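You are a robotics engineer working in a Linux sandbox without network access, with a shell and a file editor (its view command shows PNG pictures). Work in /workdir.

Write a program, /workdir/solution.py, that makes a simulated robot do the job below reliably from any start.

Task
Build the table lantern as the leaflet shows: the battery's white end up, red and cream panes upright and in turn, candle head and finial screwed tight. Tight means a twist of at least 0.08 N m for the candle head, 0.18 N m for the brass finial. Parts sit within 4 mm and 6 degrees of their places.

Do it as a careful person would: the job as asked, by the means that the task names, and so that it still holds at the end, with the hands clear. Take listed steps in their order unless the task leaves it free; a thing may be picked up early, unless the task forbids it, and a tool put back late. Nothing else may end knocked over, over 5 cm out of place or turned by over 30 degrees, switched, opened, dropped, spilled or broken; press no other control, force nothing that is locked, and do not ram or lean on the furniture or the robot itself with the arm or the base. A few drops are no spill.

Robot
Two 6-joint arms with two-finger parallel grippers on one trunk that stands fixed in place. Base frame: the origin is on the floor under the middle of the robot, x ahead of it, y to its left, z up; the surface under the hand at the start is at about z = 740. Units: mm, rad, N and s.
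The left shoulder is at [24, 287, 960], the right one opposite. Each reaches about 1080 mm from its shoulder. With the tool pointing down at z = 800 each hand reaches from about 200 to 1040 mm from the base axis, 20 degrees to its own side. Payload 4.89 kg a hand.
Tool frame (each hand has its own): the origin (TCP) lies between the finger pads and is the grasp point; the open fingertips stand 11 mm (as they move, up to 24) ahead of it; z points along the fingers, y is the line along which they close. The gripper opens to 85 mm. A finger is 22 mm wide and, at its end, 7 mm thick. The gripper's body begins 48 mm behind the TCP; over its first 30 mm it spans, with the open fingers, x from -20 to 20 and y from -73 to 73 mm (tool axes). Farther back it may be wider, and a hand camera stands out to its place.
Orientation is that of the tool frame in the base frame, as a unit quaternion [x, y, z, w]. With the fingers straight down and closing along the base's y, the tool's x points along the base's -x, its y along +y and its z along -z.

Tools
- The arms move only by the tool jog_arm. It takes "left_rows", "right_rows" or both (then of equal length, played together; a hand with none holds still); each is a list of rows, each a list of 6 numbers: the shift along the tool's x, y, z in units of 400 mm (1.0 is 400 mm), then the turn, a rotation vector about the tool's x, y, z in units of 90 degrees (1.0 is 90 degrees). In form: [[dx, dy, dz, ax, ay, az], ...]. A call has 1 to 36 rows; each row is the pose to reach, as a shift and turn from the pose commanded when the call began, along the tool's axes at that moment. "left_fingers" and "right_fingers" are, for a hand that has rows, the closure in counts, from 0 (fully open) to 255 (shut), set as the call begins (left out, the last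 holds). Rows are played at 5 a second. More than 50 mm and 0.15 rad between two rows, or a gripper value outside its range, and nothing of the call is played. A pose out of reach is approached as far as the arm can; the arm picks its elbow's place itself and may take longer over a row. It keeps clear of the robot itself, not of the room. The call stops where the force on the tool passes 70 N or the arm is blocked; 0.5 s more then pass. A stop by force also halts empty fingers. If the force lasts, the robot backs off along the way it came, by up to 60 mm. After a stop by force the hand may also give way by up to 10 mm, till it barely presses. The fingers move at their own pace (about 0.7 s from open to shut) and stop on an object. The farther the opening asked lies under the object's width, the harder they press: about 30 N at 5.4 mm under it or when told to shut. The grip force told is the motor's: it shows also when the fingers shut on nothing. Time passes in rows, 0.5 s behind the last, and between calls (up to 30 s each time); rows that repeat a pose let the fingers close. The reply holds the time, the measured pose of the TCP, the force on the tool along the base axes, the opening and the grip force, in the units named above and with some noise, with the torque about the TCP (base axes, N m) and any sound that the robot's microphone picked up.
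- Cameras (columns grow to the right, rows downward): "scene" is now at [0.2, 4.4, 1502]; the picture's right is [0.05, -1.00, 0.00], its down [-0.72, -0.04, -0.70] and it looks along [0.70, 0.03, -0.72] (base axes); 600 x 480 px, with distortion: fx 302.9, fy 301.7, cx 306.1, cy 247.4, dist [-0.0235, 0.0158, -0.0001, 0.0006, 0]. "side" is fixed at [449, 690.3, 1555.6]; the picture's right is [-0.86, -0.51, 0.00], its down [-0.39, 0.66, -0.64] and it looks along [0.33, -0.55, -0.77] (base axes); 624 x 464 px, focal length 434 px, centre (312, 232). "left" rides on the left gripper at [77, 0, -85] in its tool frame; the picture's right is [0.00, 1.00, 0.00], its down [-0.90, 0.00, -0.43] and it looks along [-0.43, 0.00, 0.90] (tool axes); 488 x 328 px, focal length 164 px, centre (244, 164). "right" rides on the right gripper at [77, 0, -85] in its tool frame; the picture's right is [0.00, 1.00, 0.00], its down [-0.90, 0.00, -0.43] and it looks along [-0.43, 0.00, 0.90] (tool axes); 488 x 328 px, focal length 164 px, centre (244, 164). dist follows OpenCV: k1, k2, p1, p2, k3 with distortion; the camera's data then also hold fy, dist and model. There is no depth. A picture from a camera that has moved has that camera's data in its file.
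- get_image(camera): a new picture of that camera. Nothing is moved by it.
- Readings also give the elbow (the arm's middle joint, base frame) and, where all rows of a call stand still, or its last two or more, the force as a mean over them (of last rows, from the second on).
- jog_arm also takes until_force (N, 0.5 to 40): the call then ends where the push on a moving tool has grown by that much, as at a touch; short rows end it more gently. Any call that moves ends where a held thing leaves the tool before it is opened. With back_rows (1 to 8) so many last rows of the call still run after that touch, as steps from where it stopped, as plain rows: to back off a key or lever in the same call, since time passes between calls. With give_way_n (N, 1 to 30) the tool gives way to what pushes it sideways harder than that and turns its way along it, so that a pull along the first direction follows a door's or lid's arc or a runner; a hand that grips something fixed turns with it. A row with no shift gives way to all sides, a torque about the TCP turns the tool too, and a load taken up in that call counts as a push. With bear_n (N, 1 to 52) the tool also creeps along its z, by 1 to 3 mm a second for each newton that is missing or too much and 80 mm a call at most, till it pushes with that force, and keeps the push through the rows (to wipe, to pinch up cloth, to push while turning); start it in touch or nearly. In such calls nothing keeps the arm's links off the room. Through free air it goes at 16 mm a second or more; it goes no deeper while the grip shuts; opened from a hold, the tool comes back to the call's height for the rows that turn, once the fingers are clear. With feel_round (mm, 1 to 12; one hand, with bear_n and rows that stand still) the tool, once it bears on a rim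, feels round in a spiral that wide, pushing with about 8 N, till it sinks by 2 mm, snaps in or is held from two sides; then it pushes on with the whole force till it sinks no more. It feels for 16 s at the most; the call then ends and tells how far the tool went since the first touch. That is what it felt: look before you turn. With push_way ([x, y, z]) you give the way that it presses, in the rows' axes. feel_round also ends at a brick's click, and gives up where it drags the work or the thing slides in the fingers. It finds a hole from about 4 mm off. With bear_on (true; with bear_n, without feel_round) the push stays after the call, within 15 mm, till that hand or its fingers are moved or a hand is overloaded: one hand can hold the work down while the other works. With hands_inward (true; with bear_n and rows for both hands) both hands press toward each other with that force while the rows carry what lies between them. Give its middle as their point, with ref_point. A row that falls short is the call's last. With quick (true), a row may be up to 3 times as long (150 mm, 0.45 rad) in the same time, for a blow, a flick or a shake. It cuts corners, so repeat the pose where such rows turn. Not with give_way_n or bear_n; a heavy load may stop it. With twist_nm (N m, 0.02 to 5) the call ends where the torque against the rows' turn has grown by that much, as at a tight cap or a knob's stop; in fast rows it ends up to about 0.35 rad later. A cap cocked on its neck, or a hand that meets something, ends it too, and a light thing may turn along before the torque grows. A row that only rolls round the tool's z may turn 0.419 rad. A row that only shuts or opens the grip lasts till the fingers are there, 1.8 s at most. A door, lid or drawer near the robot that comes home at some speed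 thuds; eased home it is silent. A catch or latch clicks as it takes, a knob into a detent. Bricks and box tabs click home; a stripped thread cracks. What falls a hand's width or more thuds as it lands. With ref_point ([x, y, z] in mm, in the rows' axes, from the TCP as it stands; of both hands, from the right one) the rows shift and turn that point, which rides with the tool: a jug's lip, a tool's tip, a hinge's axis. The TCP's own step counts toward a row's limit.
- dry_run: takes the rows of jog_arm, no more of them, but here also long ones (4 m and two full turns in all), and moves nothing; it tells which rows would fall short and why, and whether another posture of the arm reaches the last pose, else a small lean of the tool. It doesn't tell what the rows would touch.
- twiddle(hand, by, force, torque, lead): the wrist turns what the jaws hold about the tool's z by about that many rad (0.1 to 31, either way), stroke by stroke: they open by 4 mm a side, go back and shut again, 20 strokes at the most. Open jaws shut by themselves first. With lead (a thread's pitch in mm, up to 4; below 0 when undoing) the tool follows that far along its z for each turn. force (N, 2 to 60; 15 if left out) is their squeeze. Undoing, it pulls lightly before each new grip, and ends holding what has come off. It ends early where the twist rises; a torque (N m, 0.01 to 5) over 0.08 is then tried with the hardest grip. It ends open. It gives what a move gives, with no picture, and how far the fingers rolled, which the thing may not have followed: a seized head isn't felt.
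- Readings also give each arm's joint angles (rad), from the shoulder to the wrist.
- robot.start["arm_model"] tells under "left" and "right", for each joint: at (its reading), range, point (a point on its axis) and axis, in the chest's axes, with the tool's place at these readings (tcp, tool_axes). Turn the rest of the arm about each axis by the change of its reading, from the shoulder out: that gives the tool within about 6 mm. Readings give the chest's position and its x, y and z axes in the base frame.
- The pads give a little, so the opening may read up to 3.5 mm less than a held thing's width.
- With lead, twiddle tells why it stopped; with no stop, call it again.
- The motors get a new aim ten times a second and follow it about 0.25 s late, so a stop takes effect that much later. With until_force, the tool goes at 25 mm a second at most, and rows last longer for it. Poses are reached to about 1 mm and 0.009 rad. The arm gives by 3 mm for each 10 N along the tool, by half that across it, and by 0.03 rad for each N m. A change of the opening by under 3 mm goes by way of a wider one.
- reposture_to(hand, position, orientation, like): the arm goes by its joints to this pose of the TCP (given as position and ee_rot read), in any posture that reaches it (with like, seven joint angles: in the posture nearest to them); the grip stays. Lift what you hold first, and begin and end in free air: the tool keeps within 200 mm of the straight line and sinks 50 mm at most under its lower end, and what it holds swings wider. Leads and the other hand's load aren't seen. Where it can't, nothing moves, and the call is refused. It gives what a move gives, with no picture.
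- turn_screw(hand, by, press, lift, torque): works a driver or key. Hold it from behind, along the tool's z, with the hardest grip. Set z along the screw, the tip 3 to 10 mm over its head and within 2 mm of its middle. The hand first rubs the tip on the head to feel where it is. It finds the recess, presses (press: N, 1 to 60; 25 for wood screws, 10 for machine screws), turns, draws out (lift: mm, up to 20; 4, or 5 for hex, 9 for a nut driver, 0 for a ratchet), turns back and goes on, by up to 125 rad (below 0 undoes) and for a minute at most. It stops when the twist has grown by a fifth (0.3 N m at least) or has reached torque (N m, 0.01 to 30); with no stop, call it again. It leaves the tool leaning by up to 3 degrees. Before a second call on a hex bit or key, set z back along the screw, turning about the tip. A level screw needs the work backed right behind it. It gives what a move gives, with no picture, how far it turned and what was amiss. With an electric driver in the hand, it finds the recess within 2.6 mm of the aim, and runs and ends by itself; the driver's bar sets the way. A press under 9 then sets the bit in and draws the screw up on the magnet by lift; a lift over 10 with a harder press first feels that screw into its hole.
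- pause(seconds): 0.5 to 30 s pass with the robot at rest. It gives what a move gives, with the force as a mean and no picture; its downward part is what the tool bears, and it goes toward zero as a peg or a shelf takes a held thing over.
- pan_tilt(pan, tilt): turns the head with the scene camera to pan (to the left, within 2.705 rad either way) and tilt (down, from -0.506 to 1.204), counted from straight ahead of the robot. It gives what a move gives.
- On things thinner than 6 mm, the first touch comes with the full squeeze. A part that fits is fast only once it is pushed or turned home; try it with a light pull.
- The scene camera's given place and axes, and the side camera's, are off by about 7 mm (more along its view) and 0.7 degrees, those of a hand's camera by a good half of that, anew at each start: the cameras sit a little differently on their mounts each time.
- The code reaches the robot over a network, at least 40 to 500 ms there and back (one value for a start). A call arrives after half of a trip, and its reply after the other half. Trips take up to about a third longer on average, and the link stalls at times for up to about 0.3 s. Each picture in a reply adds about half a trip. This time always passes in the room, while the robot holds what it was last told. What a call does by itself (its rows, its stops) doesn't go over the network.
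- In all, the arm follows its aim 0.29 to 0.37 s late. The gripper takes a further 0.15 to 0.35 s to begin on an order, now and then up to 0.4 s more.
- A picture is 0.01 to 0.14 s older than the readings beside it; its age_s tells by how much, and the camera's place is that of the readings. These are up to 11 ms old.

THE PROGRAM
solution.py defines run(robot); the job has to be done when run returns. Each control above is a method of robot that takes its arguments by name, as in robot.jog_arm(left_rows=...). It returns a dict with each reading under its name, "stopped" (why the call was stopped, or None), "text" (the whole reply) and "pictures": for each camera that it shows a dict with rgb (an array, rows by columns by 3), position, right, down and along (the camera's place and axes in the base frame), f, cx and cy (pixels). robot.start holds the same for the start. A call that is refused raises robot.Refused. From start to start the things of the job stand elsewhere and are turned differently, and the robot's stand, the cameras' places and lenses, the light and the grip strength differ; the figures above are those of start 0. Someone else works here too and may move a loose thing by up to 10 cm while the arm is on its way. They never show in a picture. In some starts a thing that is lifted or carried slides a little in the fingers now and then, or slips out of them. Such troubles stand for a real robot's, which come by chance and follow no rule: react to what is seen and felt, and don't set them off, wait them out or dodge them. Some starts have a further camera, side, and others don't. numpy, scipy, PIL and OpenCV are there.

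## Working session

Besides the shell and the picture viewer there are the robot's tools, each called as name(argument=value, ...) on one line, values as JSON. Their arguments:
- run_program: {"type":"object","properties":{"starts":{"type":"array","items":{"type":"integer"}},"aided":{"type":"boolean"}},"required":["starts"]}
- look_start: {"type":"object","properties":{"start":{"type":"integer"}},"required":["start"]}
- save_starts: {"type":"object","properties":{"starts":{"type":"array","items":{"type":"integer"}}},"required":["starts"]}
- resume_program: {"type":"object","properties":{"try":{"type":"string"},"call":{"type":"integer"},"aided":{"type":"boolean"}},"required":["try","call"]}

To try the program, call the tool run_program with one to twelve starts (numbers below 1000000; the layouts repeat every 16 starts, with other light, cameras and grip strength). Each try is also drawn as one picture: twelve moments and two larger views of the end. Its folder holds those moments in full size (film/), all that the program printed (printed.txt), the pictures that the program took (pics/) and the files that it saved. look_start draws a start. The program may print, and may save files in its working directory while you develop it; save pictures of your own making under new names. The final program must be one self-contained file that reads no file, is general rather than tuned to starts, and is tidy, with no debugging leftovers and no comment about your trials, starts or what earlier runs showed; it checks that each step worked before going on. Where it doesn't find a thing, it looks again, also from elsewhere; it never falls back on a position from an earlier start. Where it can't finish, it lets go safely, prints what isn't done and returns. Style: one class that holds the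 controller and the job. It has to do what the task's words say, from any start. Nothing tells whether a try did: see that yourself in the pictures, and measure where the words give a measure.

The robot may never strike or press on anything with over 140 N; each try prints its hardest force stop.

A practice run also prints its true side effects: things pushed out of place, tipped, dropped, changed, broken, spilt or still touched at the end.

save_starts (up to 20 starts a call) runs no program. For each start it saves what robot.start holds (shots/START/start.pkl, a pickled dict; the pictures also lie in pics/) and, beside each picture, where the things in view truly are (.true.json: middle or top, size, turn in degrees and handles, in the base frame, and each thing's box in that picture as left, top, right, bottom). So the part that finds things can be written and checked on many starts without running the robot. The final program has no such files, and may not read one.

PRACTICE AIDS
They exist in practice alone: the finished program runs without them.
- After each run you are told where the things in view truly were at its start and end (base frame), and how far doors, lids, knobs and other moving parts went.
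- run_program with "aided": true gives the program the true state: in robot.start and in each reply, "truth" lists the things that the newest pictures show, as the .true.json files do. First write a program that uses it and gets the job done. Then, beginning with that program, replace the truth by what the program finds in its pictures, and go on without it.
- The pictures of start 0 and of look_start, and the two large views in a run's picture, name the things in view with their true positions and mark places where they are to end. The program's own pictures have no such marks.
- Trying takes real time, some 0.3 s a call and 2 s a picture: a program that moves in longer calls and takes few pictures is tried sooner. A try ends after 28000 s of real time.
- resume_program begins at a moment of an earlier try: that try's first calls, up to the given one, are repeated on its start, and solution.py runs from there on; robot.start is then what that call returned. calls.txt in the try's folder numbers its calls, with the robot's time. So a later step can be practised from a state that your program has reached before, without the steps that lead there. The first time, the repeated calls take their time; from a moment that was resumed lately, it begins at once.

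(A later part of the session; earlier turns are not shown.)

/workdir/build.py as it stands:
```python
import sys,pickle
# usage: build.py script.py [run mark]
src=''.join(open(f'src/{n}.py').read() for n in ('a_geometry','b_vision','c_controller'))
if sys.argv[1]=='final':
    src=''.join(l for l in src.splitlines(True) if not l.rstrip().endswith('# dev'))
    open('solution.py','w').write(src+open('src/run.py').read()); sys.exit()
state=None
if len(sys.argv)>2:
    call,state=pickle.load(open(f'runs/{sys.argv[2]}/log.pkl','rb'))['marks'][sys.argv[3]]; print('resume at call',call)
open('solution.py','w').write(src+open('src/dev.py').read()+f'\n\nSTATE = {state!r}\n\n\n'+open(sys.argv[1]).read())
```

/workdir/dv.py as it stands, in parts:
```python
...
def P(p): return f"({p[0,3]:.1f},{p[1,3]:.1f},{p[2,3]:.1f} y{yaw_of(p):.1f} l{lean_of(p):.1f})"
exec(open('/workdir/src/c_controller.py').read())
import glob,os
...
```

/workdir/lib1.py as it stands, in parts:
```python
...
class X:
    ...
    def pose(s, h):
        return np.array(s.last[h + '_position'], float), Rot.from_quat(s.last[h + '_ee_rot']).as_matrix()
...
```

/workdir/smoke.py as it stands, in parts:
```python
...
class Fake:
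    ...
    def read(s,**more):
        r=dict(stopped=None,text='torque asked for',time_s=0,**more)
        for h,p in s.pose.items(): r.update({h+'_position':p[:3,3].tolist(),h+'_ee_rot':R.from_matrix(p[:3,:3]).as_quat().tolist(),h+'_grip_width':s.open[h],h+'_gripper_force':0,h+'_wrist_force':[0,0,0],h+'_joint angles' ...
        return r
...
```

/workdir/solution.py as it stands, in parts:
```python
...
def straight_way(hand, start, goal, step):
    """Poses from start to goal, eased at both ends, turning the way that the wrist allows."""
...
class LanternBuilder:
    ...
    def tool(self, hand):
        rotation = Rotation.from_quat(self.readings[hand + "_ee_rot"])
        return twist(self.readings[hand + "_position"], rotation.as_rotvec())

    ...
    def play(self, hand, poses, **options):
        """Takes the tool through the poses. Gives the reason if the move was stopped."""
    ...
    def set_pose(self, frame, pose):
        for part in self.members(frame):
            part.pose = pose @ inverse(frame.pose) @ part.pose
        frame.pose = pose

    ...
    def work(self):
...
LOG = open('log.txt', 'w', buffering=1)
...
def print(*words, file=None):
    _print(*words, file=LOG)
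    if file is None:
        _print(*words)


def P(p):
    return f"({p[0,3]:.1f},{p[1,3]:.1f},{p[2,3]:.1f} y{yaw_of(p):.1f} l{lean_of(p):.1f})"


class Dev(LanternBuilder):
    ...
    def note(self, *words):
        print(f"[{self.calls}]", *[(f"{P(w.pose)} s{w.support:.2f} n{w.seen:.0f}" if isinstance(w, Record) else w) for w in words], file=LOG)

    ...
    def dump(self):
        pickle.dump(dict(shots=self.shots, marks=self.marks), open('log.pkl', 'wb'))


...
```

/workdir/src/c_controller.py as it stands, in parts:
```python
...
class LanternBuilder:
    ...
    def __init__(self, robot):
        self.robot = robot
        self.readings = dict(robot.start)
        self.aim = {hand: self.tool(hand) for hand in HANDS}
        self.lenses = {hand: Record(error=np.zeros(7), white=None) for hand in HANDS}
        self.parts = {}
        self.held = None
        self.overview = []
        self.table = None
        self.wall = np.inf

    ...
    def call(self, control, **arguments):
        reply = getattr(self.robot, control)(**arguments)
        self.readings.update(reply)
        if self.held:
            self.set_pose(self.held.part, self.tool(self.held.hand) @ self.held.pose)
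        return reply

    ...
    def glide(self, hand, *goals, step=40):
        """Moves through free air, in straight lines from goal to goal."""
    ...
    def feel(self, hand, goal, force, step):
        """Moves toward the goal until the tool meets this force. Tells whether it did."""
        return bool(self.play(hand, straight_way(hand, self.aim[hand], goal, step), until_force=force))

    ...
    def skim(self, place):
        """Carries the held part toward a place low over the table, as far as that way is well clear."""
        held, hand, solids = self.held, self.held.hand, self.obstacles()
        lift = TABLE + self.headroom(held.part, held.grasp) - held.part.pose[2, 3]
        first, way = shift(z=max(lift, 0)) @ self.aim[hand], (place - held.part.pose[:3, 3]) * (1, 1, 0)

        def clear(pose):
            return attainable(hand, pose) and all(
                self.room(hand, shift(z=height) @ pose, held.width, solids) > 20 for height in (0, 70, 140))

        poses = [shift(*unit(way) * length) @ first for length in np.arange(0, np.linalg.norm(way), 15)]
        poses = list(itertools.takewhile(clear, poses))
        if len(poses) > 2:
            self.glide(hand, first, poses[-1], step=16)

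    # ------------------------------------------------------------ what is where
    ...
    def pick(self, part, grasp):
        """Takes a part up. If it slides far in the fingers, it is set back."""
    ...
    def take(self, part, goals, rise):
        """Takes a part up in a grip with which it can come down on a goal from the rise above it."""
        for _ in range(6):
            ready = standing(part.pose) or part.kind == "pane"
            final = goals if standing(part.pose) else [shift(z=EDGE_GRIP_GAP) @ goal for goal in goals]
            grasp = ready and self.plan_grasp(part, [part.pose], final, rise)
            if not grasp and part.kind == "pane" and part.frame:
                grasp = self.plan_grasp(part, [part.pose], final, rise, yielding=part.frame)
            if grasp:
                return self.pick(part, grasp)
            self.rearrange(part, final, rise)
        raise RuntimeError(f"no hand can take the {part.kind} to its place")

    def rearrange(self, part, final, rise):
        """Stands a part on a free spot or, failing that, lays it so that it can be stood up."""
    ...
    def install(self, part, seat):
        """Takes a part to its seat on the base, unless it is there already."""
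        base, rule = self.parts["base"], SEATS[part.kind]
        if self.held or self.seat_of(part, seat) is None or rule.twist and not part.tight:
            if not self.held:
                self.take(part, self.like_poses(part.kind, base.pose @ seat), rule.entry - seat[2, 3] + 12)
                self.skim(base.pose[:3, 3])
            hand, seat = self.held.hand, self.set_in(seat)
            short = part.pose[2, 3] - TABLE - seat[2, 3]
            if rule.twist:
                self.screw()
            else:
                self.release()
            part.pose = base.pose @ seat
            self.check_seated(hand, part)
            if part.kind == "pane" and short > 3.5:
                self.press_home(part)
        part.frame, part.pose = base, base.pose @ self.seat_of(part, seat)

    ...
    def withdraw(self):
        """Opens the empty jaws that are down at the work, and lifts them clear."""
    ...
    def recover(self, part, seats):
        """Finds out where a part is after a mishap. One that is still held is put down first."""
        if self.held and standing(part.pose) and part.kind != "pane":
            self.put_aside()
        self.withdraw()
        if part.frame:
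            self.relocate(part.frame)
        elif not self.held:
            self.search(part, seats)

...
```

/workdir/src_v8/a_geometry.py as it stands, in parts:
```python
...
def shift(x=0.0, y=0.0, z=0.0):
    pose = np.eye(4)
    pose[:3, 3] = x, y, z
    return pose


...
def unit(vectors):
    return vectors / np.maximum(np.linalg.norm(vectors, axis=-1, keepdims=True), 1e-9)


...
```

run_program(starts=[87,88,89,90,91,92], aided=true)

```text
start 87: the program ran to its end; ended at 2308 s after 921 calls; force stops 0; side effects: none; picture: runs/033_start87/film.png
truly, at the start (base frame, mm): lantern base middle [803.0, 101.0, 772.0], turned -90.0 degrees; lantern post middle [797.0, 391.0, 817.0], turned -171.0 degrees; red lantern pane middle [845.0, -106.0, 808.0], turned -2.0 degrees; lantern post middle [809.0, 322.0, 817.0], turned -171.0 degrees; cream lantern pane middle [841.0, -211.0, 808.0], turned -2.0 degrees; lantern post middle [820.0, 253.0, 817.0], turned -171.0 degrees; red lantern pane middle [844.0, -141.0, 808.0], turned -2.0 degrees; lantern post middle [851.0, 400.0, 817.0], turned -171.0 degrees; cream lantern pane middle [840.0, -246.0, 808.0], turned -2.0 degrees; lantern post middle [862.0, 331.0, 817.0], turned -171.0 degrees; red lantern pane middle [843.0, -176.0, 808.0], turned -2.0 degrees; lantern post middle [874.0, 262.0, 817.0], turned -171.0 degrees; cream lantern pane middle [839.0, -281.0, 808.0], turned -2.0 degrees; blue battery middle [762.0, 592.0, 764.0], turned -9.0 degrees; frosted chimney middle [642.0, 105.0, 790.0], turned -32.0 degrees; lantern crown middle [633.0, 340.0, 779.0], turned -90.0 degrees
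truly, at the end (base frame, mm): lantern base middle [690.0, 29.0, 772.0], turned -87.0 degrees; lantern post middle [686.0, 99.0, 821.0], turned 93.0 degrees; red lantern pane middle [752.0, 32.0, 828.0], turned 94.0 degrees; lantern post middle [748.0, 67.0, 821.0], turned 33.0 degrees; cream lantern pane middle [718.0, 84.0, 829.0], turned -27.0 degrees; lantern post middle [752.0, -3.0, 821.0], turned -26.0 degrees; red lantern pane middle [656.0, 81.0, 828.0], turned 33.0 degrees; lantern post middle [694.0, -41.0, 821.0], turned -87.0 degrees; cream lantern pane middle [628.0, 25.0, 828.0], turned 94.0 degrees; lantern post middle [632.0, -10.0, 821.0], turned -146.0 degrees; red lantern pane middle [662.0, -27.0, 828.0], turned -27.0 degrees; lantern post middle [627.0, 61.0, 821.0], turned 153.0 degrees; cream lantern pane middle [724.0, -23.0, 828.0], turned 34.0 degrees; frosted chimney middle [690.0, 28.0, 816.0], turned 118.0 degrees; lantern crown middle [690.0, 29.0, 921.0], turned -149.0 degrees; lantern roof middle [690.0, 28.0, 923.0], turned -149.0 degrees
the battery was dropped on purpose; looking again
the candle head was dropped on purpose; looking again
the chimney was dropped on purpose; looking again
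the pane was dropped on purpose; looking again
the crown was dropped on purpose; looking again
the crown has moved; looking again
the finial was dropped on purpose; looking again
The lantern is built.
DONE 921 cpu 379

start 88: the program ran to its end; ended at 3034 s after 1062 calls; force stops 0; side effects: none; picture: runs/033_start88/film.png
truly, at the start (base frame, mm): lantern base middle [754.0, 200.0, 772.0], turned -91.0 degrees; lantern post middle [827.0, 516.0, 817.0], turned -174.0 degrees; red lantern pane middle [788.0, 45.0, 808.0], turned 2.0 degrees; lantern post middle [834.0, 446.0, 817.0], turned -174.0 degrees; cream lantern pane middle [792.0, -60.0, 808.0], turned 2.0 degrees; lantern post middle [841.0, 377.0, 817.0], turned -174.0 degrees; red lantern pane middle [789.0, 10.0, 808.0], turned 2.0 degrees; lantern post middle [881.0, 521.0, 817.0], turned -174.0 degrees; cream lantern pane middle [793.0, -95.0, 808.0], turned 2.0 degrees; lantern post middle [888.0, 452.0, 817.0], turned -174.0 degrees; red lantern pane middle [790.0, -25.0, 808.0], turned 2.0 degrees; lantern post middle [895.0, 382.0, 817.0], turned -174.0 degrees; cream lantern pane middle [794.0, -130.0, 808.0], turned 2.0 degrees; blue battery middle [1021.0, 486.0, 764.0], turned 55.0 degrees; frosted chimney middle [637.0, 50.0, 790.0], turned -101.0 degrees; lantern crown middle [695.0, 436.0, 779.0], turned -89.0 degrees
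truly, at the end (base frame, mm): lantern base middle [654.0, 111.0, 772.0], turned -83.0 degrees; lantern post middle [645.0, 180.0, 821.0], turned 97.0 degrees; red lantern pane middle [716.0, 118.0, 828.0], turned -83.0 degrees; lantern post middle [710.0, 153.0, 821.0], turned 36.0 degrees; cream lantern pane middle [678.0, 168.0, 828.0], turned 157.0 degrees; lantern post middle [718.0, 84.0, 821.0], turned -24.0 degrees; red lantern pane middle [616.0, 161.0, 828.0], turned 37.0 degrees; lantern post middle [662.0, 42.0, 821.0], turned -83.0 degrees; cream lantern pane middle [591.0, 103.0, 828.0], turned 97.0 degrees; lantern post middle [597.0, 69.0, 821.0], turned -143.0 degrees; red lantern pane middle [629.0, 53.0, 828.0], turned -23.0 degrees; lantern post middle [589.0, 138.0, 821.0], turned 156.0 degrees; cream lantern pane middle [691.0, 61.0, 829.0], turned 37.0 degrees; blue battery middle [653.0, 111.0, 797.0], turned -153.0 degrees; frosted chimney middle [653.0, 110.0, 816.0], turned -95.0 degrees; lantern crown middle [653.0, 111.0, 921.0], turned -145.0 degrees
the battery was dropped on purpose; looking again
no hand can take the battery to its place; looking again
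the candle head was dropped on purpose; looking again
the chimney was dropped on purpose; looking again
the pane was dropped on purpose; looking again
the crown was dropped on purpose; looking again
the roof was dropped on purpose; looking again
The lantern is built.
DONE 1062 cpu 585

start 89: the program ran to its end; ended at 2130 s after 824 calls; force stops 0; side effects: none; picture: runs/033_start89/film.png
truly, at the start (base frame, mm): lantern base middle [810.0, 191.0, 772.0], turned -62.0 degrees; lantern post middle [846.0, 522.0, 817.0], turned 173.0 degrees; red lantern pane middle [868.0, 6.0, 808.0], turned 2.0 degrees; lantern post middle [838.0, 452.0, 817.0], turned 173.0 degrees; cream lantern pane middle [871.0, -99.0, 808.0], turned 2.0 degrees; lantern post middle [830.0, 383.0, 817.0], turned 173.0 degrees; red lantern pane middle [869.0, -29.0, 808.0], turned 2.0 degrees; lantern post middle [900.0, 516.0, 817.0], turned 173.0 degrees; cream lantern pane middle [872.0, -134.0, 808.0], turned 2.0 degrees; lantern post middle [892.0, 446.0, 817.0], turned 173.0 degrees; red lantern pane middle [870.0, -64.0, 808.0], turned 2.0 degrees; lantern post middle [884.0, 377.0, 817.0], turned 173.0 degrees; cream lantern pane middle [873.0, -169.0, 808.0], turned 2.0 degrees; blue battery middle [758.0, 464.0, 764.0], turned 142.0 degrees; frosted chimney middle [596.0, 217.0, 790.0], turned 108.0 degrees; lantern crown middle [639.0, 454.0, 779.0], turned 84.0 degrees
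truly, at the end (base frame, mm): lantern base middle [652.0, -33.0, 772.0], turned -98.0 degrees; lantern post middle [661.0, 36.0, 821.0], turned 82.0 degrees; red lantern pane middle [714.0, -42.0, 828.0], turned 82.0 degrees; lantern post middle [717.0, -7.0, 821.0], turned 22.0 degrees; cream lantern pane middle [691.0, 16.0, 828.0], turned -37.0 degrees; lantern post middle [708.0, -76.0, 821.0], turned -37.0 degrees; red lantern pane middle [629.0, 25.0, 828.0], turned 22.0 degrees; lantern post middle [642.0, -103.0, 821.0], turned -98.0 degrees; cream lantern pane middle [590.0, -24.0, 828.0], turned 82.0 degrees; lantern post middle [587.0, -60.0, 821.0], turned -159.0 degrees; red lantern pane middle [613.0, -82.0, 828.0], turned -38.0 degrees; lantern post middle [597.0, 10.0, 821.0], turned 142.0 degrees; cream lantern pane middle [675.0, -91.0, 828.0], turned 23.0 degrees; frosted chimney middle [652.0, -32.0, 816.0], turned 85.0 degrees; lantern crown middle [652.0, -34.0, 921.0], turned 21.0 degrees; lantern roof middle [652.0, -34.0, 923.0], turned 21.0 degrees
the battery was dropped on purpose; looking again
the candle head was dropped on purpose; looking again
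the chimney was dropped on purpose; looking again
the post slipped out of the fingers; looking again
the pane was dropped on purpose; looking again
the crown was dropped on purpose; looking again
the roof was dropped on purpose; looking again
The lantern is built.
DONE 824 cpu 354

start 90: the program ran to its end; ended at 1247 s after 380 calls; force stops 0; side effects: lantern chimney broken; picture: runs/033_start90/film.png
truly, at the start (base frame, mm): lantern base middle [766.0, 60.0, 772.0], turned 172.0 degrees; lantern post middle [744.0, 357.0, 817.0], turned -171.0 degrees; red lantern pane middle [802.0, -96.0, 808.0], turned 2.0 degrees; lantern post middle [755.0, 288.0, 817.0], turned -171.0 degrees; cream lantern pane middle [805.0, -201.0, 808.0], turned 2.0 degrees; lantern post middle [765.0, 219.0, 817.0], turned -171.0 degrees; red lantern pane middle [803.0, -131.0, 808.0], turned 2.0 degrees; lantern post middle [797.0, 365.0, 817.0], turned -171.0 degrees; cream lantern pane middle [806.0, -236.0, 808.0], turned 2.0 degrees; lantern post middle [808.0, 296.0, 817.0], turned -171.0 degrees; red lantern pane middle [804.0, -166.0, 808.0], turned 2.0 degrees; lantern post middle [819.0, 227.0, 817.0], turned -171.0 degrees; cream lantern pane middle [807.0, -271.0, 808.0], turned 2.0 degrees; blue battery middle [780.0, 495.0, 764.0], turned 7.0 degrees; frosted chimney middle [557.0, -65.0, 790.0], turned -109.0 degrees; lantern crown middle [593.0, 301.0, 779.0], turned -11.0 degrees
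truly, at the end (base frame, mm): lantern base middle [689.0, 30.0, 772.0], turned 154.0 degrees; lantern post middle [744.0, 357.0, 817.0], turned -171.0 degrees; red lantern pane middle [802.0, -96.0, 808.0], turned 2.0 degrees; lantern post middle [755.0, 288.0, 817.0], turned -171.0 degrees; cream lantern pane middle [805.0, -201.0, 808.0], turned 2.0 degrees; lantern post middle [765.0, 219.0, 817.0], turned -171.0 degrees; red lantern pane middle [803.0, -131.0, 808.0], turned 2.0 degrees; lantern post middle [797.0, 365.0, 817.0], turned -171.0 degrees; cream lantern pane middle [806.0, -236.0, 808.0], turned 2.0 degrees; lantern post middle [808.0, 296.0, 817.0], turned -171.0 degrees; red lantern pane middle [804.0, -166.0, 808.0], turned 2.0 degrees; lantern post middle [819.0, 227.0, 817.0], turned -171.0 degrees; cream lantern pane middle [807.0, -271.0, 808.0], turned 2.0 degrees; blue battery middle [689.0, 31.0, 797.0], turned -103.0 degrees; frosted chimney middle [8909.0, -8434.0, -60023.0], turned 113.0 degrees; lantern crown middle [593.0, 301.0, 779.0], turned -11.0 degrees
the battery was dropped on purpose; looking again
the candle head is not where it was; looking again
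the candle head was dropped on purpose; looking again
the chimney was dropped on purpose; looking again
Not finished: no hand can take the chimney as it lies. Not set in: 1 x chimney, 6 x post, 6 x pane, 1 x crown, 1 x roof, 1 x finial.
DONE 380 cpu 301

start 91: the program ran to its end; ended at 1157 s after 416 calls; force stops 0; side effects: lantern chimney broken; picture: runs/033_start91/film.png
truly, at the start (base frame, mm): lantern base middle [871.0, 55.0, 772.0], turned -168.0 degrees; lantern post middle [891.0, 420.0, 817.0], turned 166.0 degrees; red lantern pane middle [931.0, -141.0, 808.0], turned -3.0 degrees; lantern post middle [873.0, 352.0, 817.0], turned 166.0 degrees; cream lantern pane middle [926.0, -246.0, 808.0], turned -3.0 degrees; lantern post middle [856.0, 284.0, 817.0], turned 166.0 degrees; red lantern pane middle [929.0, -176.0, 808.0], turned -3.0 degrees; lantern post middle [943.0, 406.0, 817.0], turned 166.0 degrees; cream lantern pane middle [924.0, -281.0, 808.0], turned -3.0 degrees; lantern post middle [926.0, 338.0, 817.0], turned 166.0 degrees; red lantern pane middle [927.0, -211.0, 808.0], turned -3.0 degrees; lantern post middle [908.0, 271.0, 817.0], turned 166.0 degrees; cream lantern pane middle [922.0, -316.0, 808.0], turned -3.0 degrees; blue battery middle [731.0, 525.0, 764.0], turned 29.0 degrees; frosted chimney middle [694.0, -100.0, 790.0], turned 36.0 degrees; lantern crown middle [724.0, 297.0, 779.0], turned -89.0 degrees
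truly, at the end (base frame, mm): lantern base middle [688.0, 42.0, 772.0], turned -149.0 degrees; lantern post middle [891.0, 420.0, 817.0], turned 166.0 degrees; red lantern pane middle [931.0, -141.0, 808.0], turned -3.0 degrees; lantern post middle [873.0, 352.0, 817.0], turned 166.0 degrees; cream lantern pane middle [926.0, -246.0, 808.0], turned -3.0 degrees; lantern post middle [856.0, 284.0, 817.0], turned 166.0 degrees; red lantern pane middle [929.0, -176.0, 808.0], turned -3.0 degrees; lantern post middle [943.0, 406.0, 817.0], turned 166.0 degrees; cream lantern pane middle [924.0, -281.0, 808.0], turned -3.0 degrees; lantern post middle [926.0, 338.0, 817.0], turned 166.0 degrees; red lantern pane middle [927.0, -211.0, 808.0], turned -3.0 degrees; lantern post middle [908.0, 271.0, 817.0], turned 166.0 degrees; cream lantern pane middle [922.0, -316.0, 808.0], turned -3.0 degrees; blue battery middle [687.0, 42.0, 797.0], turned -20.0 degrees; frosted chimney middle [9058.0, -8501.0, -60000.0], turned -169.0 degrees; lantern crown middle [724.0, 297.0, 779.0], turned -89.0 degrees
the battery was dropped on purpose; looking again
the candle head was dropped on purpose; looking again
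the chimney was dropped on purpose; looking again
Not finished: no hand can take the chimney as it lies. Not set in: 1 x chimney, 6 x post, 6 x pane, 1 x crown, 1 x roof, 1 x finial.
DONE 416 cpu 268

start 92: the program ran to its end; ended at 1107 s after 361 calls; force stops 0; side effects: lantern chimney broken; picture: runs/033_start92/film.png
truly, at the start (base frame, mm): lantern base middle [774.0, 234.0, 772.0], turned 3.0 degrees; lantern post middle [769.0, 618.0, 817.0], turned -179.0 degrees; red lantern pane middle [779.0, 32.0, 808.0], turned 17.0 degrees; lantern post middle [769.0, 548.0, 817.0], turned -179.0 degrees; cream lantern pane middle [809.0, -68.0, 808.0], turned 17.0 degrees; lantern post middle [770.0, 478.0, 817.0], turned -179.0 degrees; red lantern pane middle [789.0, -1.0, 808.0], turned 17.0 degrees; lantern post middle [823.0, 619.0, 817.0], turned -179.0 degrees; cream lantern pane middle [820.0, -102.0, 808.0], turned 17.0 degrees; lantern post middle [823.0, 549.0, 817.0], turned -179.0 degrees; red lantern pane middle [799.0, -35.0, 808.0], turned 17.0 degrees; lantern post middle [824.0, 479.0, 817.0], turned -179.0 degrees; cream lantern pane middle [830.0, -135.0, 808.0], turned 17.0 degrees; blue battery middle [832.0, 378.0, 764.0], turned -76.0 degrees; frosted chimney middle [621.0, 163.0, 790.0], turned -70.0 degrees; lantern crown middle [598.0, 465.0, 779.0], turned -88.0 degrees
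truly, at the end (base frame, mm): lantern base middle [631.0, 20.0, 772.0], turned -36.0 degrees; lantern post middle [769.0, 618.0, 817.0], turned -179.0 degrees; red lantern pane middle [779.0, 32.0, 808.0], turned 17.0 degrees; lantern post middle [769.0, 548.0, 817.0], turned -179.0 degrees; cream lantern pane middle [809.0, -68.0, 808.0], turned 17.0 degrees; lantern post middle [770.0, 478.0, 817.0], turned -179.0 degrees; red lantern pane middle [789.0, -1.0, 808.0], turned 17.0 degrees; lantern post middle [823.0, 619.0, 817.0], turned -179.0 degrees; cream lantern pane middle [820.0, -102.0, 808.0], turned 17.0 degrees; lantern post middle [823.0, 549.0, 817.0], turned -179.0 degrees; red lantern pane middle [799.0, -35.0, 808.0], turned 17.0 degrees; lantern post middle [824.0, 479.0, 817.0], turned -179.0 degrees; cream lantern pane middle [830.0, -135.0, 808.0], turned 17.0 degrees; blue battery middle [631.0, 20.0, 797.0], turned 153.0 degrees; frosted chimney middle [8995.0, -8269.0, -59992.0], turned -115.0 degrees; lantern crown middle [598.0, 465.0, 779.0], turned -88.0 degrees
the battery was dropped on purpose; looking again
the candle head was dropped on purpose; looking again
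the chimney was dropped on purpose; looking again
Not finished: no hand can take the chimney as it lies. Not set in: 1 x chimney, 6 x post, 6 x pane, 1 x crown, 1 x roof, 1 x finial.
DONE 361 cpu 248
```

```bash
cd /workdir; for r in 87 88 89 90 91 92; do echo == $r; grep -A4 "DROP" runs/033_start$r/log.txt | grep "DROP\|heard" | cut -c1-150;  grep "FOUND\|pressed home" runs/033_start$r/log.txt | cut -c1-130; done; echo; grep -h -A3 "DROP chimney" runs/02*/log.txt runs/032*/log.txt | grep "DROP\|heard"| cut -c1-150
```

```text
== 87
[158] DROP battery False 5 39 (763.1,592.9,827.0 y0.0 l0.1)
[238] DROP candle head True 5 18 (576.0,194.5,791.4 y0.0 l0.1)
[303] DROP chimney False 7 17 (665.0,190.8,882.8 y0.1 l0.4)
[304]     < jog_arm heard: thud
[658] DROP pane 4 False 5 25 (840.2,-249.6,857.9 y-2.2 l2.7)
[659]     < jog_arm heard: thud
[743] DROP crown True 4 15 (631.8,340.5,777.5 y-30.3 l0.0)
[845] DROP finial False 3 23 (740.5,240.1,778.5 y90.4 l0.0)
[175] FOUND battery (670.2,635.5,746.9 y-123.1 l90.0) [657.08 615.36 746.87] 1.18 False
[201] FOUND battery (635.2,525.0,740.0 y126.7 l0.0) [635.22 525.   764.  ] 1.05 False
[259] FOUND candle head (575.5,193.6,739.2 y-0.0 l0.3) [575.57 193.54 771.22] 1.22 False
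[322] FOUND chimney (645.5,230.8,785.5 y-62.9 l90.2) [623.16 275.22 785.3 ] 0.92 False
[351] FOUND chimney (590.9,214.1,740.0 y-0.0 l0.0) [590.93 214.13 789.75] 1.01 False
[676] FOUND pane (839.8,-248.9,746.5 y-2.4 l2.4) [ 840.03 -246.27  808.99] 1.26 True
[762] FOUND crown (634.3,340.9,740.2 y-30.3 l0.4) [634.03 341.12 779.24] 1.33 False
[775] FOUND crown (666.4,385.3,740.0 y29.9 l0.0) [666.44 385.32 779.  ] 1.22 False
[856] FOUND finial (741.6,239.4,740.1 y90.5 l5.2) [743.2  239.15 757.48] 1.27 False
== 88
[169] DROP battery False 4 37 (1019.4,486.5,801.1 y0.0 l0.0)
[426] DROP candle head True 3 17 (596.1,297.9,765.9 y-0.0 l0.0)
[476] DROP chimney False 2 25 (759.0,-229.9,761.4 y-15.0 l0.1)
[787] DROP pane 3 False 8 21 (766.5,-46.9,931.7 y2.0 l2.7)
[788]     < jog_arm heard: thud
[923] DROP crown True 2 15 (695.2,435.9,757.8 y-29.1 l0.1)
[976] DROP roof False 7 24 (624.9,-112.7,886.6 y20.0 l0.0)
[977]     < jog_arm heard: thud
[186] FOUND battery (1030.7,495.6,746.9 y-142.5 l90.0) [1049.73  510.26  746.87] 1.25 False
[204] FOUND battery (1023.3,503.3,746.9 y-143.1 l90.0) [1042.52  517.75  746.87] 1.24 False
[222] FOUND battery (1016.8,511.2,746.9 y36.7 l90.0) [1036.05  525.56  746.87] 1.22 False
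[240] FOUND battery (1008.7,520.4,746.9 y39.2 l90.0) [1027.25  535.59  746.87] 1.23 False
[267] FOUND battery (998.2,530.7,746.9 y40.0 l90.0) [1016.63  546.17  746.87] 1.22 False
[294] FOUND battery (987.9,540.4,746.9 y-138.7 l90.0) [1005.9   556.26  746.87] 1.22 False
[320] FOUND battery (977.7,552.0,746.9 y-138.4 l90.0) [995.69 567.92 746.87] 1.24 False
[328] FOUND battery (977.8,552.2,746.9 y-138.5 l90.0) [995.74 568.14 746.87] 1.24 False
[358] FOUND battery (757.2,266.0,746.9 y41.4 l90.0) [739.22 250.14 746.87] 1.21 False
[386] FOUND battery (593.7,515.8,740.0 y83.0 l0.0) [593.65 515.83 764.  ] 1.11 False
[436] FOUND candle head (595.6,298.0,739.4 y0.0 l0.7) [595.9  298.28 771.38] 1.31 False
[487] FOUND chimney (758.4,-230.5,740.0 y-15.0 l0.0) [ 758.4  -230.49  789.77] 1.22 False
[706]   pressed home 0.42502747253490725 [0.8, -0.6, 0.0]
[805] FOUND pane (762.9,-37.8,770.4 y-100.3 l89.9) [760.82  24.66 770.51] 1.29 False
[824] FOUND pane (803.3,63.8,742.0 y-91.5 l90.0) [801.04 126.21 742.  ] 1.28 False
[856]   pressed home 0.8250274725348845 [0.5, -0.1, -0.9]
[935] FOUND crown (694.8,435.8,739.9 y-29.4 l0.6) [694.94 436.21 778.88] 1.34 False
[993] FOUND roof (626.3,-112.3,740.5 y19.7 l0.1) [ 626.31 -112.29  763.5 ] 1.36 False
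== 89
[141] DROP battery False 2 37 (757.9,464.4,762.1 y-0.0 l0.1)
[186] DROP candle head False 3 24 (581.1,308.1,773.9 y0.0 l0.2)
[273] DROP chimney True 2 10 (595.7,216.6,759.8 y-0.0 l0.1)
[568] DROP pane 2 False 2 22 (868.2,-67.3,784.5 y1.5 l2.7)
[681] DROP crown True 2 25 (638.9,453.7,755.8 y24.1 l0.1)
[733] DROP roof False 6 24 (705.1,-260.6,859.3 y-9.8 l0.0)
[734]     < jog_arm heard: thud
[152] FOUND battery (758.9,464.7,740.2 y0.0 l0.7) [758.62 464.63 764.19] 0.97 False
[203] FOUND candle head (597.1,318.0,756.9 y24.2 l90.0) [626.26 331.15 756.85] 1.08 False
[231] FOUND candle head (694.2,250.4,740.0 y-0.0 l0.0) [694.22 250.43 772.  ] 1.17 False
[287] FOUND chimney (595.4,216.4,741.2 y0.0 l0.2) [595.18 216.36 790.91] 1.27 False
[404] FOUND post (730.8,236.6,740.0 y121.0 l0.0) [730.78 236.56 811.1 ] 0.99 False
[579] FOUND pane (868.3,-66.7,746.0 y1.8 l4.4) [868.37 -61.99 808.35] 0.94 True
[693] FOUND crown (638.8,454.0,740.0 y24.0 l0.4) [638.9  454.23 779.04] 1.36 False
[743] FOUND roof (706.1,-260.2,740.5 y-10.9 l0.3) [ 706.   -260.16  763.53] 1.34 False
== 90
[120] DROP battery False 6 35 (779.4,493.0,853.4 y0.0 l1.3)
[121]     < jog_arm heard: thud
[251] DROP candle head True 4 18 (556.9,190.2,779.2 y145.7 l0.0)
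[311] DROP chimney False 4 17 (556.4,-65.2,808.1 y0.0 l0.5)
[312]     < jog_arm heard: crash
[139] FOUND battery (798.7,498.3,746.9 y-163.8 l90.0) [821.76 504.98 746.87] 1.2 False
[167] FOUND battery (601.8,451.7,746.9 y136.8 l90.0) [584.32 468.12 746.87] 1.22 False
[196] FOUND battery (534.2,430.1,740.0 y0.0 l0.0) [534.25 430.09 764.  ] 1.09 False
[237] FOUND candle head (556.8,189.2,740.0 y145.7 l0.0) [556.85 189.2  772.  ] 1.19 False
[270] FOUND candle head (555.9,189.6,739.3 y145.7 l0.1) [555.97 189.56 771.27] 1.32 False
[379] FOUND chimney (951.0,60.7,766.3 y99.5 l90.0) [959.18  11.65 766.27] 0.57 False
== 91
[185] DROP battery True 2 14 (730.4,525.8,756.9 y0.0 l0.0)
[246] DROP candle head True 7 15 (640.1,183.9,802.3 y-0.0 l0.0)
[335] DROP chimney False 8 17 (693.9,-103.7,891.5 y0.0 l0.1)
[336]     < jog_arm heard: thud
[337]     < jog_arm heard: crash
[202] FOUND battery (732.2,524.5,740.2 y0.0 l1.0) [731.82 524.21 764.16] 1.0 False
[263] FOUND candle head (648.8,191.1,756.3 y53.9 l81.9) [669.12 215.43 760.84] 1.19 False
[293] FOUND candle head (630.5,384.1,740.0 y78.9 l0.0) [630.47 384.12 772.  ] 1.17 False
[413] FOUND chimney (1035.4,-38.3,766.3 y92.8 l90.0) [1037.82  -88.01  766.27] 0.59 False
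== 92
[139] DROP battery False 5 25 (833.1,376.9,816.2 y-0.0 l0.1)
[140]     < jog_arm heard: thud
[218] DROP candle head True 7 12 (579.8,302.6,804.1 y-0.0 l0.1)
[298] DROP chimney False 5 17 (619.1,160.6,836.3 y0.0 l0.0)
[299]     < jog_arm heard: crash, thud
[156] FOUND battery (831.3,362.2,746.9 y82.6 l90.0) [828.2  338.36 746.87] 1.19 False
[181] FOUND battery (655.3,330.2,740.0 y56.6 l0.0) [655.26 330.15 764.  ] 0.98 False
[235] FOUND candle head (574.3,303.2,756.9 y151.4 l90.0) [546.22 318.55 756.85] 0.92 False
[262] FOUND candle head (625.6,278.9,740.0 y-120.0 l0.0) [625.59 278.88 772.  ] 1.11 False
[360] FOUND chimney (986.6,53.5,766.3 y93.5 l90.0) [983.51 103.13 766.27] 0.51 False

[222] DROP chimney 6 23 (715.2,-237.8,864.8 y-0.0 l0.1)
[223]     < jog_arm heard: thud
[216] DROP chimney 4 20 (584.5,340.7,808.4 y-0.0 l0.0)
```

```bash
cd /workdir; grep -l "crash" runs/*/log.txt | tr '\n' ' '; echo; grep -h "in hand" runs/02[5-9]*/log.txt runs/03*/log.txt | sed -E 's/.*pinch \[ *(\S+) +(\S+) +(\S+) *\] foot.*/\3/' | awk '{v=int($1/4)*4; h[v]++} END{for(k in h) print k, h[k]}' | sort -n | tr '\n' ';'; python3 - <<'E'
p='src/c_controller.py'; s=open(p).read()
def rep(a,b):
    global s
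    assert s.count(a)==1,(s.count(a),a)
    s=s.replace(a,b)
rep('''        """Carries the held part toward a place low over the table, as far as that way is well clear."""
''','''        """Feels its way toward a place with the held part low over the table, as far as that is clear."""
''')
rep('''held.width, solids) > 20 for height in (0, 70, 140))

        poses = [shift(*unit(way) * length) @ first for length in np.arange(0, np.linalg.norm(way), 15)]
''','''held.width, solids) > 11 for height in (0, 70, 140))

        poses = [shift(*unit(way) * length) @ first for length in np.arange(0, np.linalg.norm(way), 10)]
''')
rep('''            self.glide(hand, first, poses[-1], step=16)
''','''            self.glide(hand, first, step=12)
            self.feel(hand, poses[-1], 4, 10)
''')
rep('''                self.skim(base.pose[:3, 3])
''','')
rep('''            if grasp:
                return self.pick(part, grasp)
''','''            if grasp:
                self.pick(part, grasp)
                if not part.origin.frame:
                    self.skim(goals[0][:3, 3])
                return
''')
rep('''        self.held = None
        self.overview = []
''','''        self.held = None
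        self.breakage = False
        self.overview = []
''')
rep('''        self.readings.update(reply)
''','''        self.readings.update(reply)
        self.breakage |= "crash" in reply["text"]
''')
rep('''        self.withdraw()
        if part.frame:
''','''        self.withdraw()
        if self.breakage:
            raise LookupError(f"the {part.kind} fell with a crash")
        if part.frame:
''')
open(p,'w').write(s)
E
grep -rn "crash" runs/033_start87/ --include=*.txt | head -3; grep -n "crash" runs/033_start90/*.txt | cut -c1-200
```

```text
runs/032_start83/log.txt runs/033_start90/log.txt runs/033_start91/log.txt runs/033_start92/log.txt 
0 3303;4 106;8 14;12 1;20 2;runs/033_start90/log.txt:313:[312]     < jog_arm heard: crash
```

```bash
cd /workdir; cat > s11.py <<'E'
class Dropper(Dev):
    doomed = low = False

    def skim(self, place):
        name = self.name(self.held.part)
        self.doomed = name in self.victims and self.prepared
        self.low = True
        before = self.aim[self.held.hand][:3, 3]
        try:
            Dev.skim(self, place)
            self.note("skimmed", name, self.aim[self.held.hand][:3, 3] - before)
        finally:
            self.low = False

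    def feel(self, hand, goal, force, step):
        if not (self.doomed and self.low):
            return Dev.feel(self, hand, goal, force, step)
        self.victims.discard(self.name(self.held.part))
        self.doomed = False
        poses = straight_way(hand, self.aim[hand], goal, step)
        cut = int(self.rng.integers(0, len(poses) - 1))
        held, self.held = self.held, None
        self.play(hand, poses[:cut], until_force=force)
        self.note("DROP", self.name(held.part), cut, len(poses), P(self.tool(hand) @ held.pose), P(self.parts["base"].pose))
        self.play(hand, (poses[cut:] + poses[-1:] * 4)[:4], until_force=force, **{hand + "_fingers": int(255 * (1 - (held.width + 7) / 85.5))})
        self.set_pose(held.part, self.tool(hand) @ held.pose)
        raise RuntimeError(f"the {held.part.kind} was dropped on purpose")


def run(robot):
    b = Dropper(robot)
    b.rng = np.random.default_rng(int(abs(robot.start["left_position"][0] * 10 + robot.start["right_position"][1] * 100)) + 5)
    b.victims = {"chimney", "battery", "candle head", "crown", "roof", "finial"}
    try:
        b.work()
        print('DONE', b.calls, 'cpu', round(time.process_time()))
    except Exception:
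        print(traceback.format_exc(), file=LOG); print('FAILED', b.calls, traceback.format_exc().strip().split('\n')[-1])
    b.dump()
E
export OMP_NUM_THREADS=1 OPENBLAS_NUM_THREADS=1; python3 build.py final; awk 'length>110{print FILENAME": "FNR": "length}' solution.py; timeout 560 python3 smoke.py 025_start30 2>&1 | head -3; python3 build.py s11.py
```

```text
The lantern is built.
```

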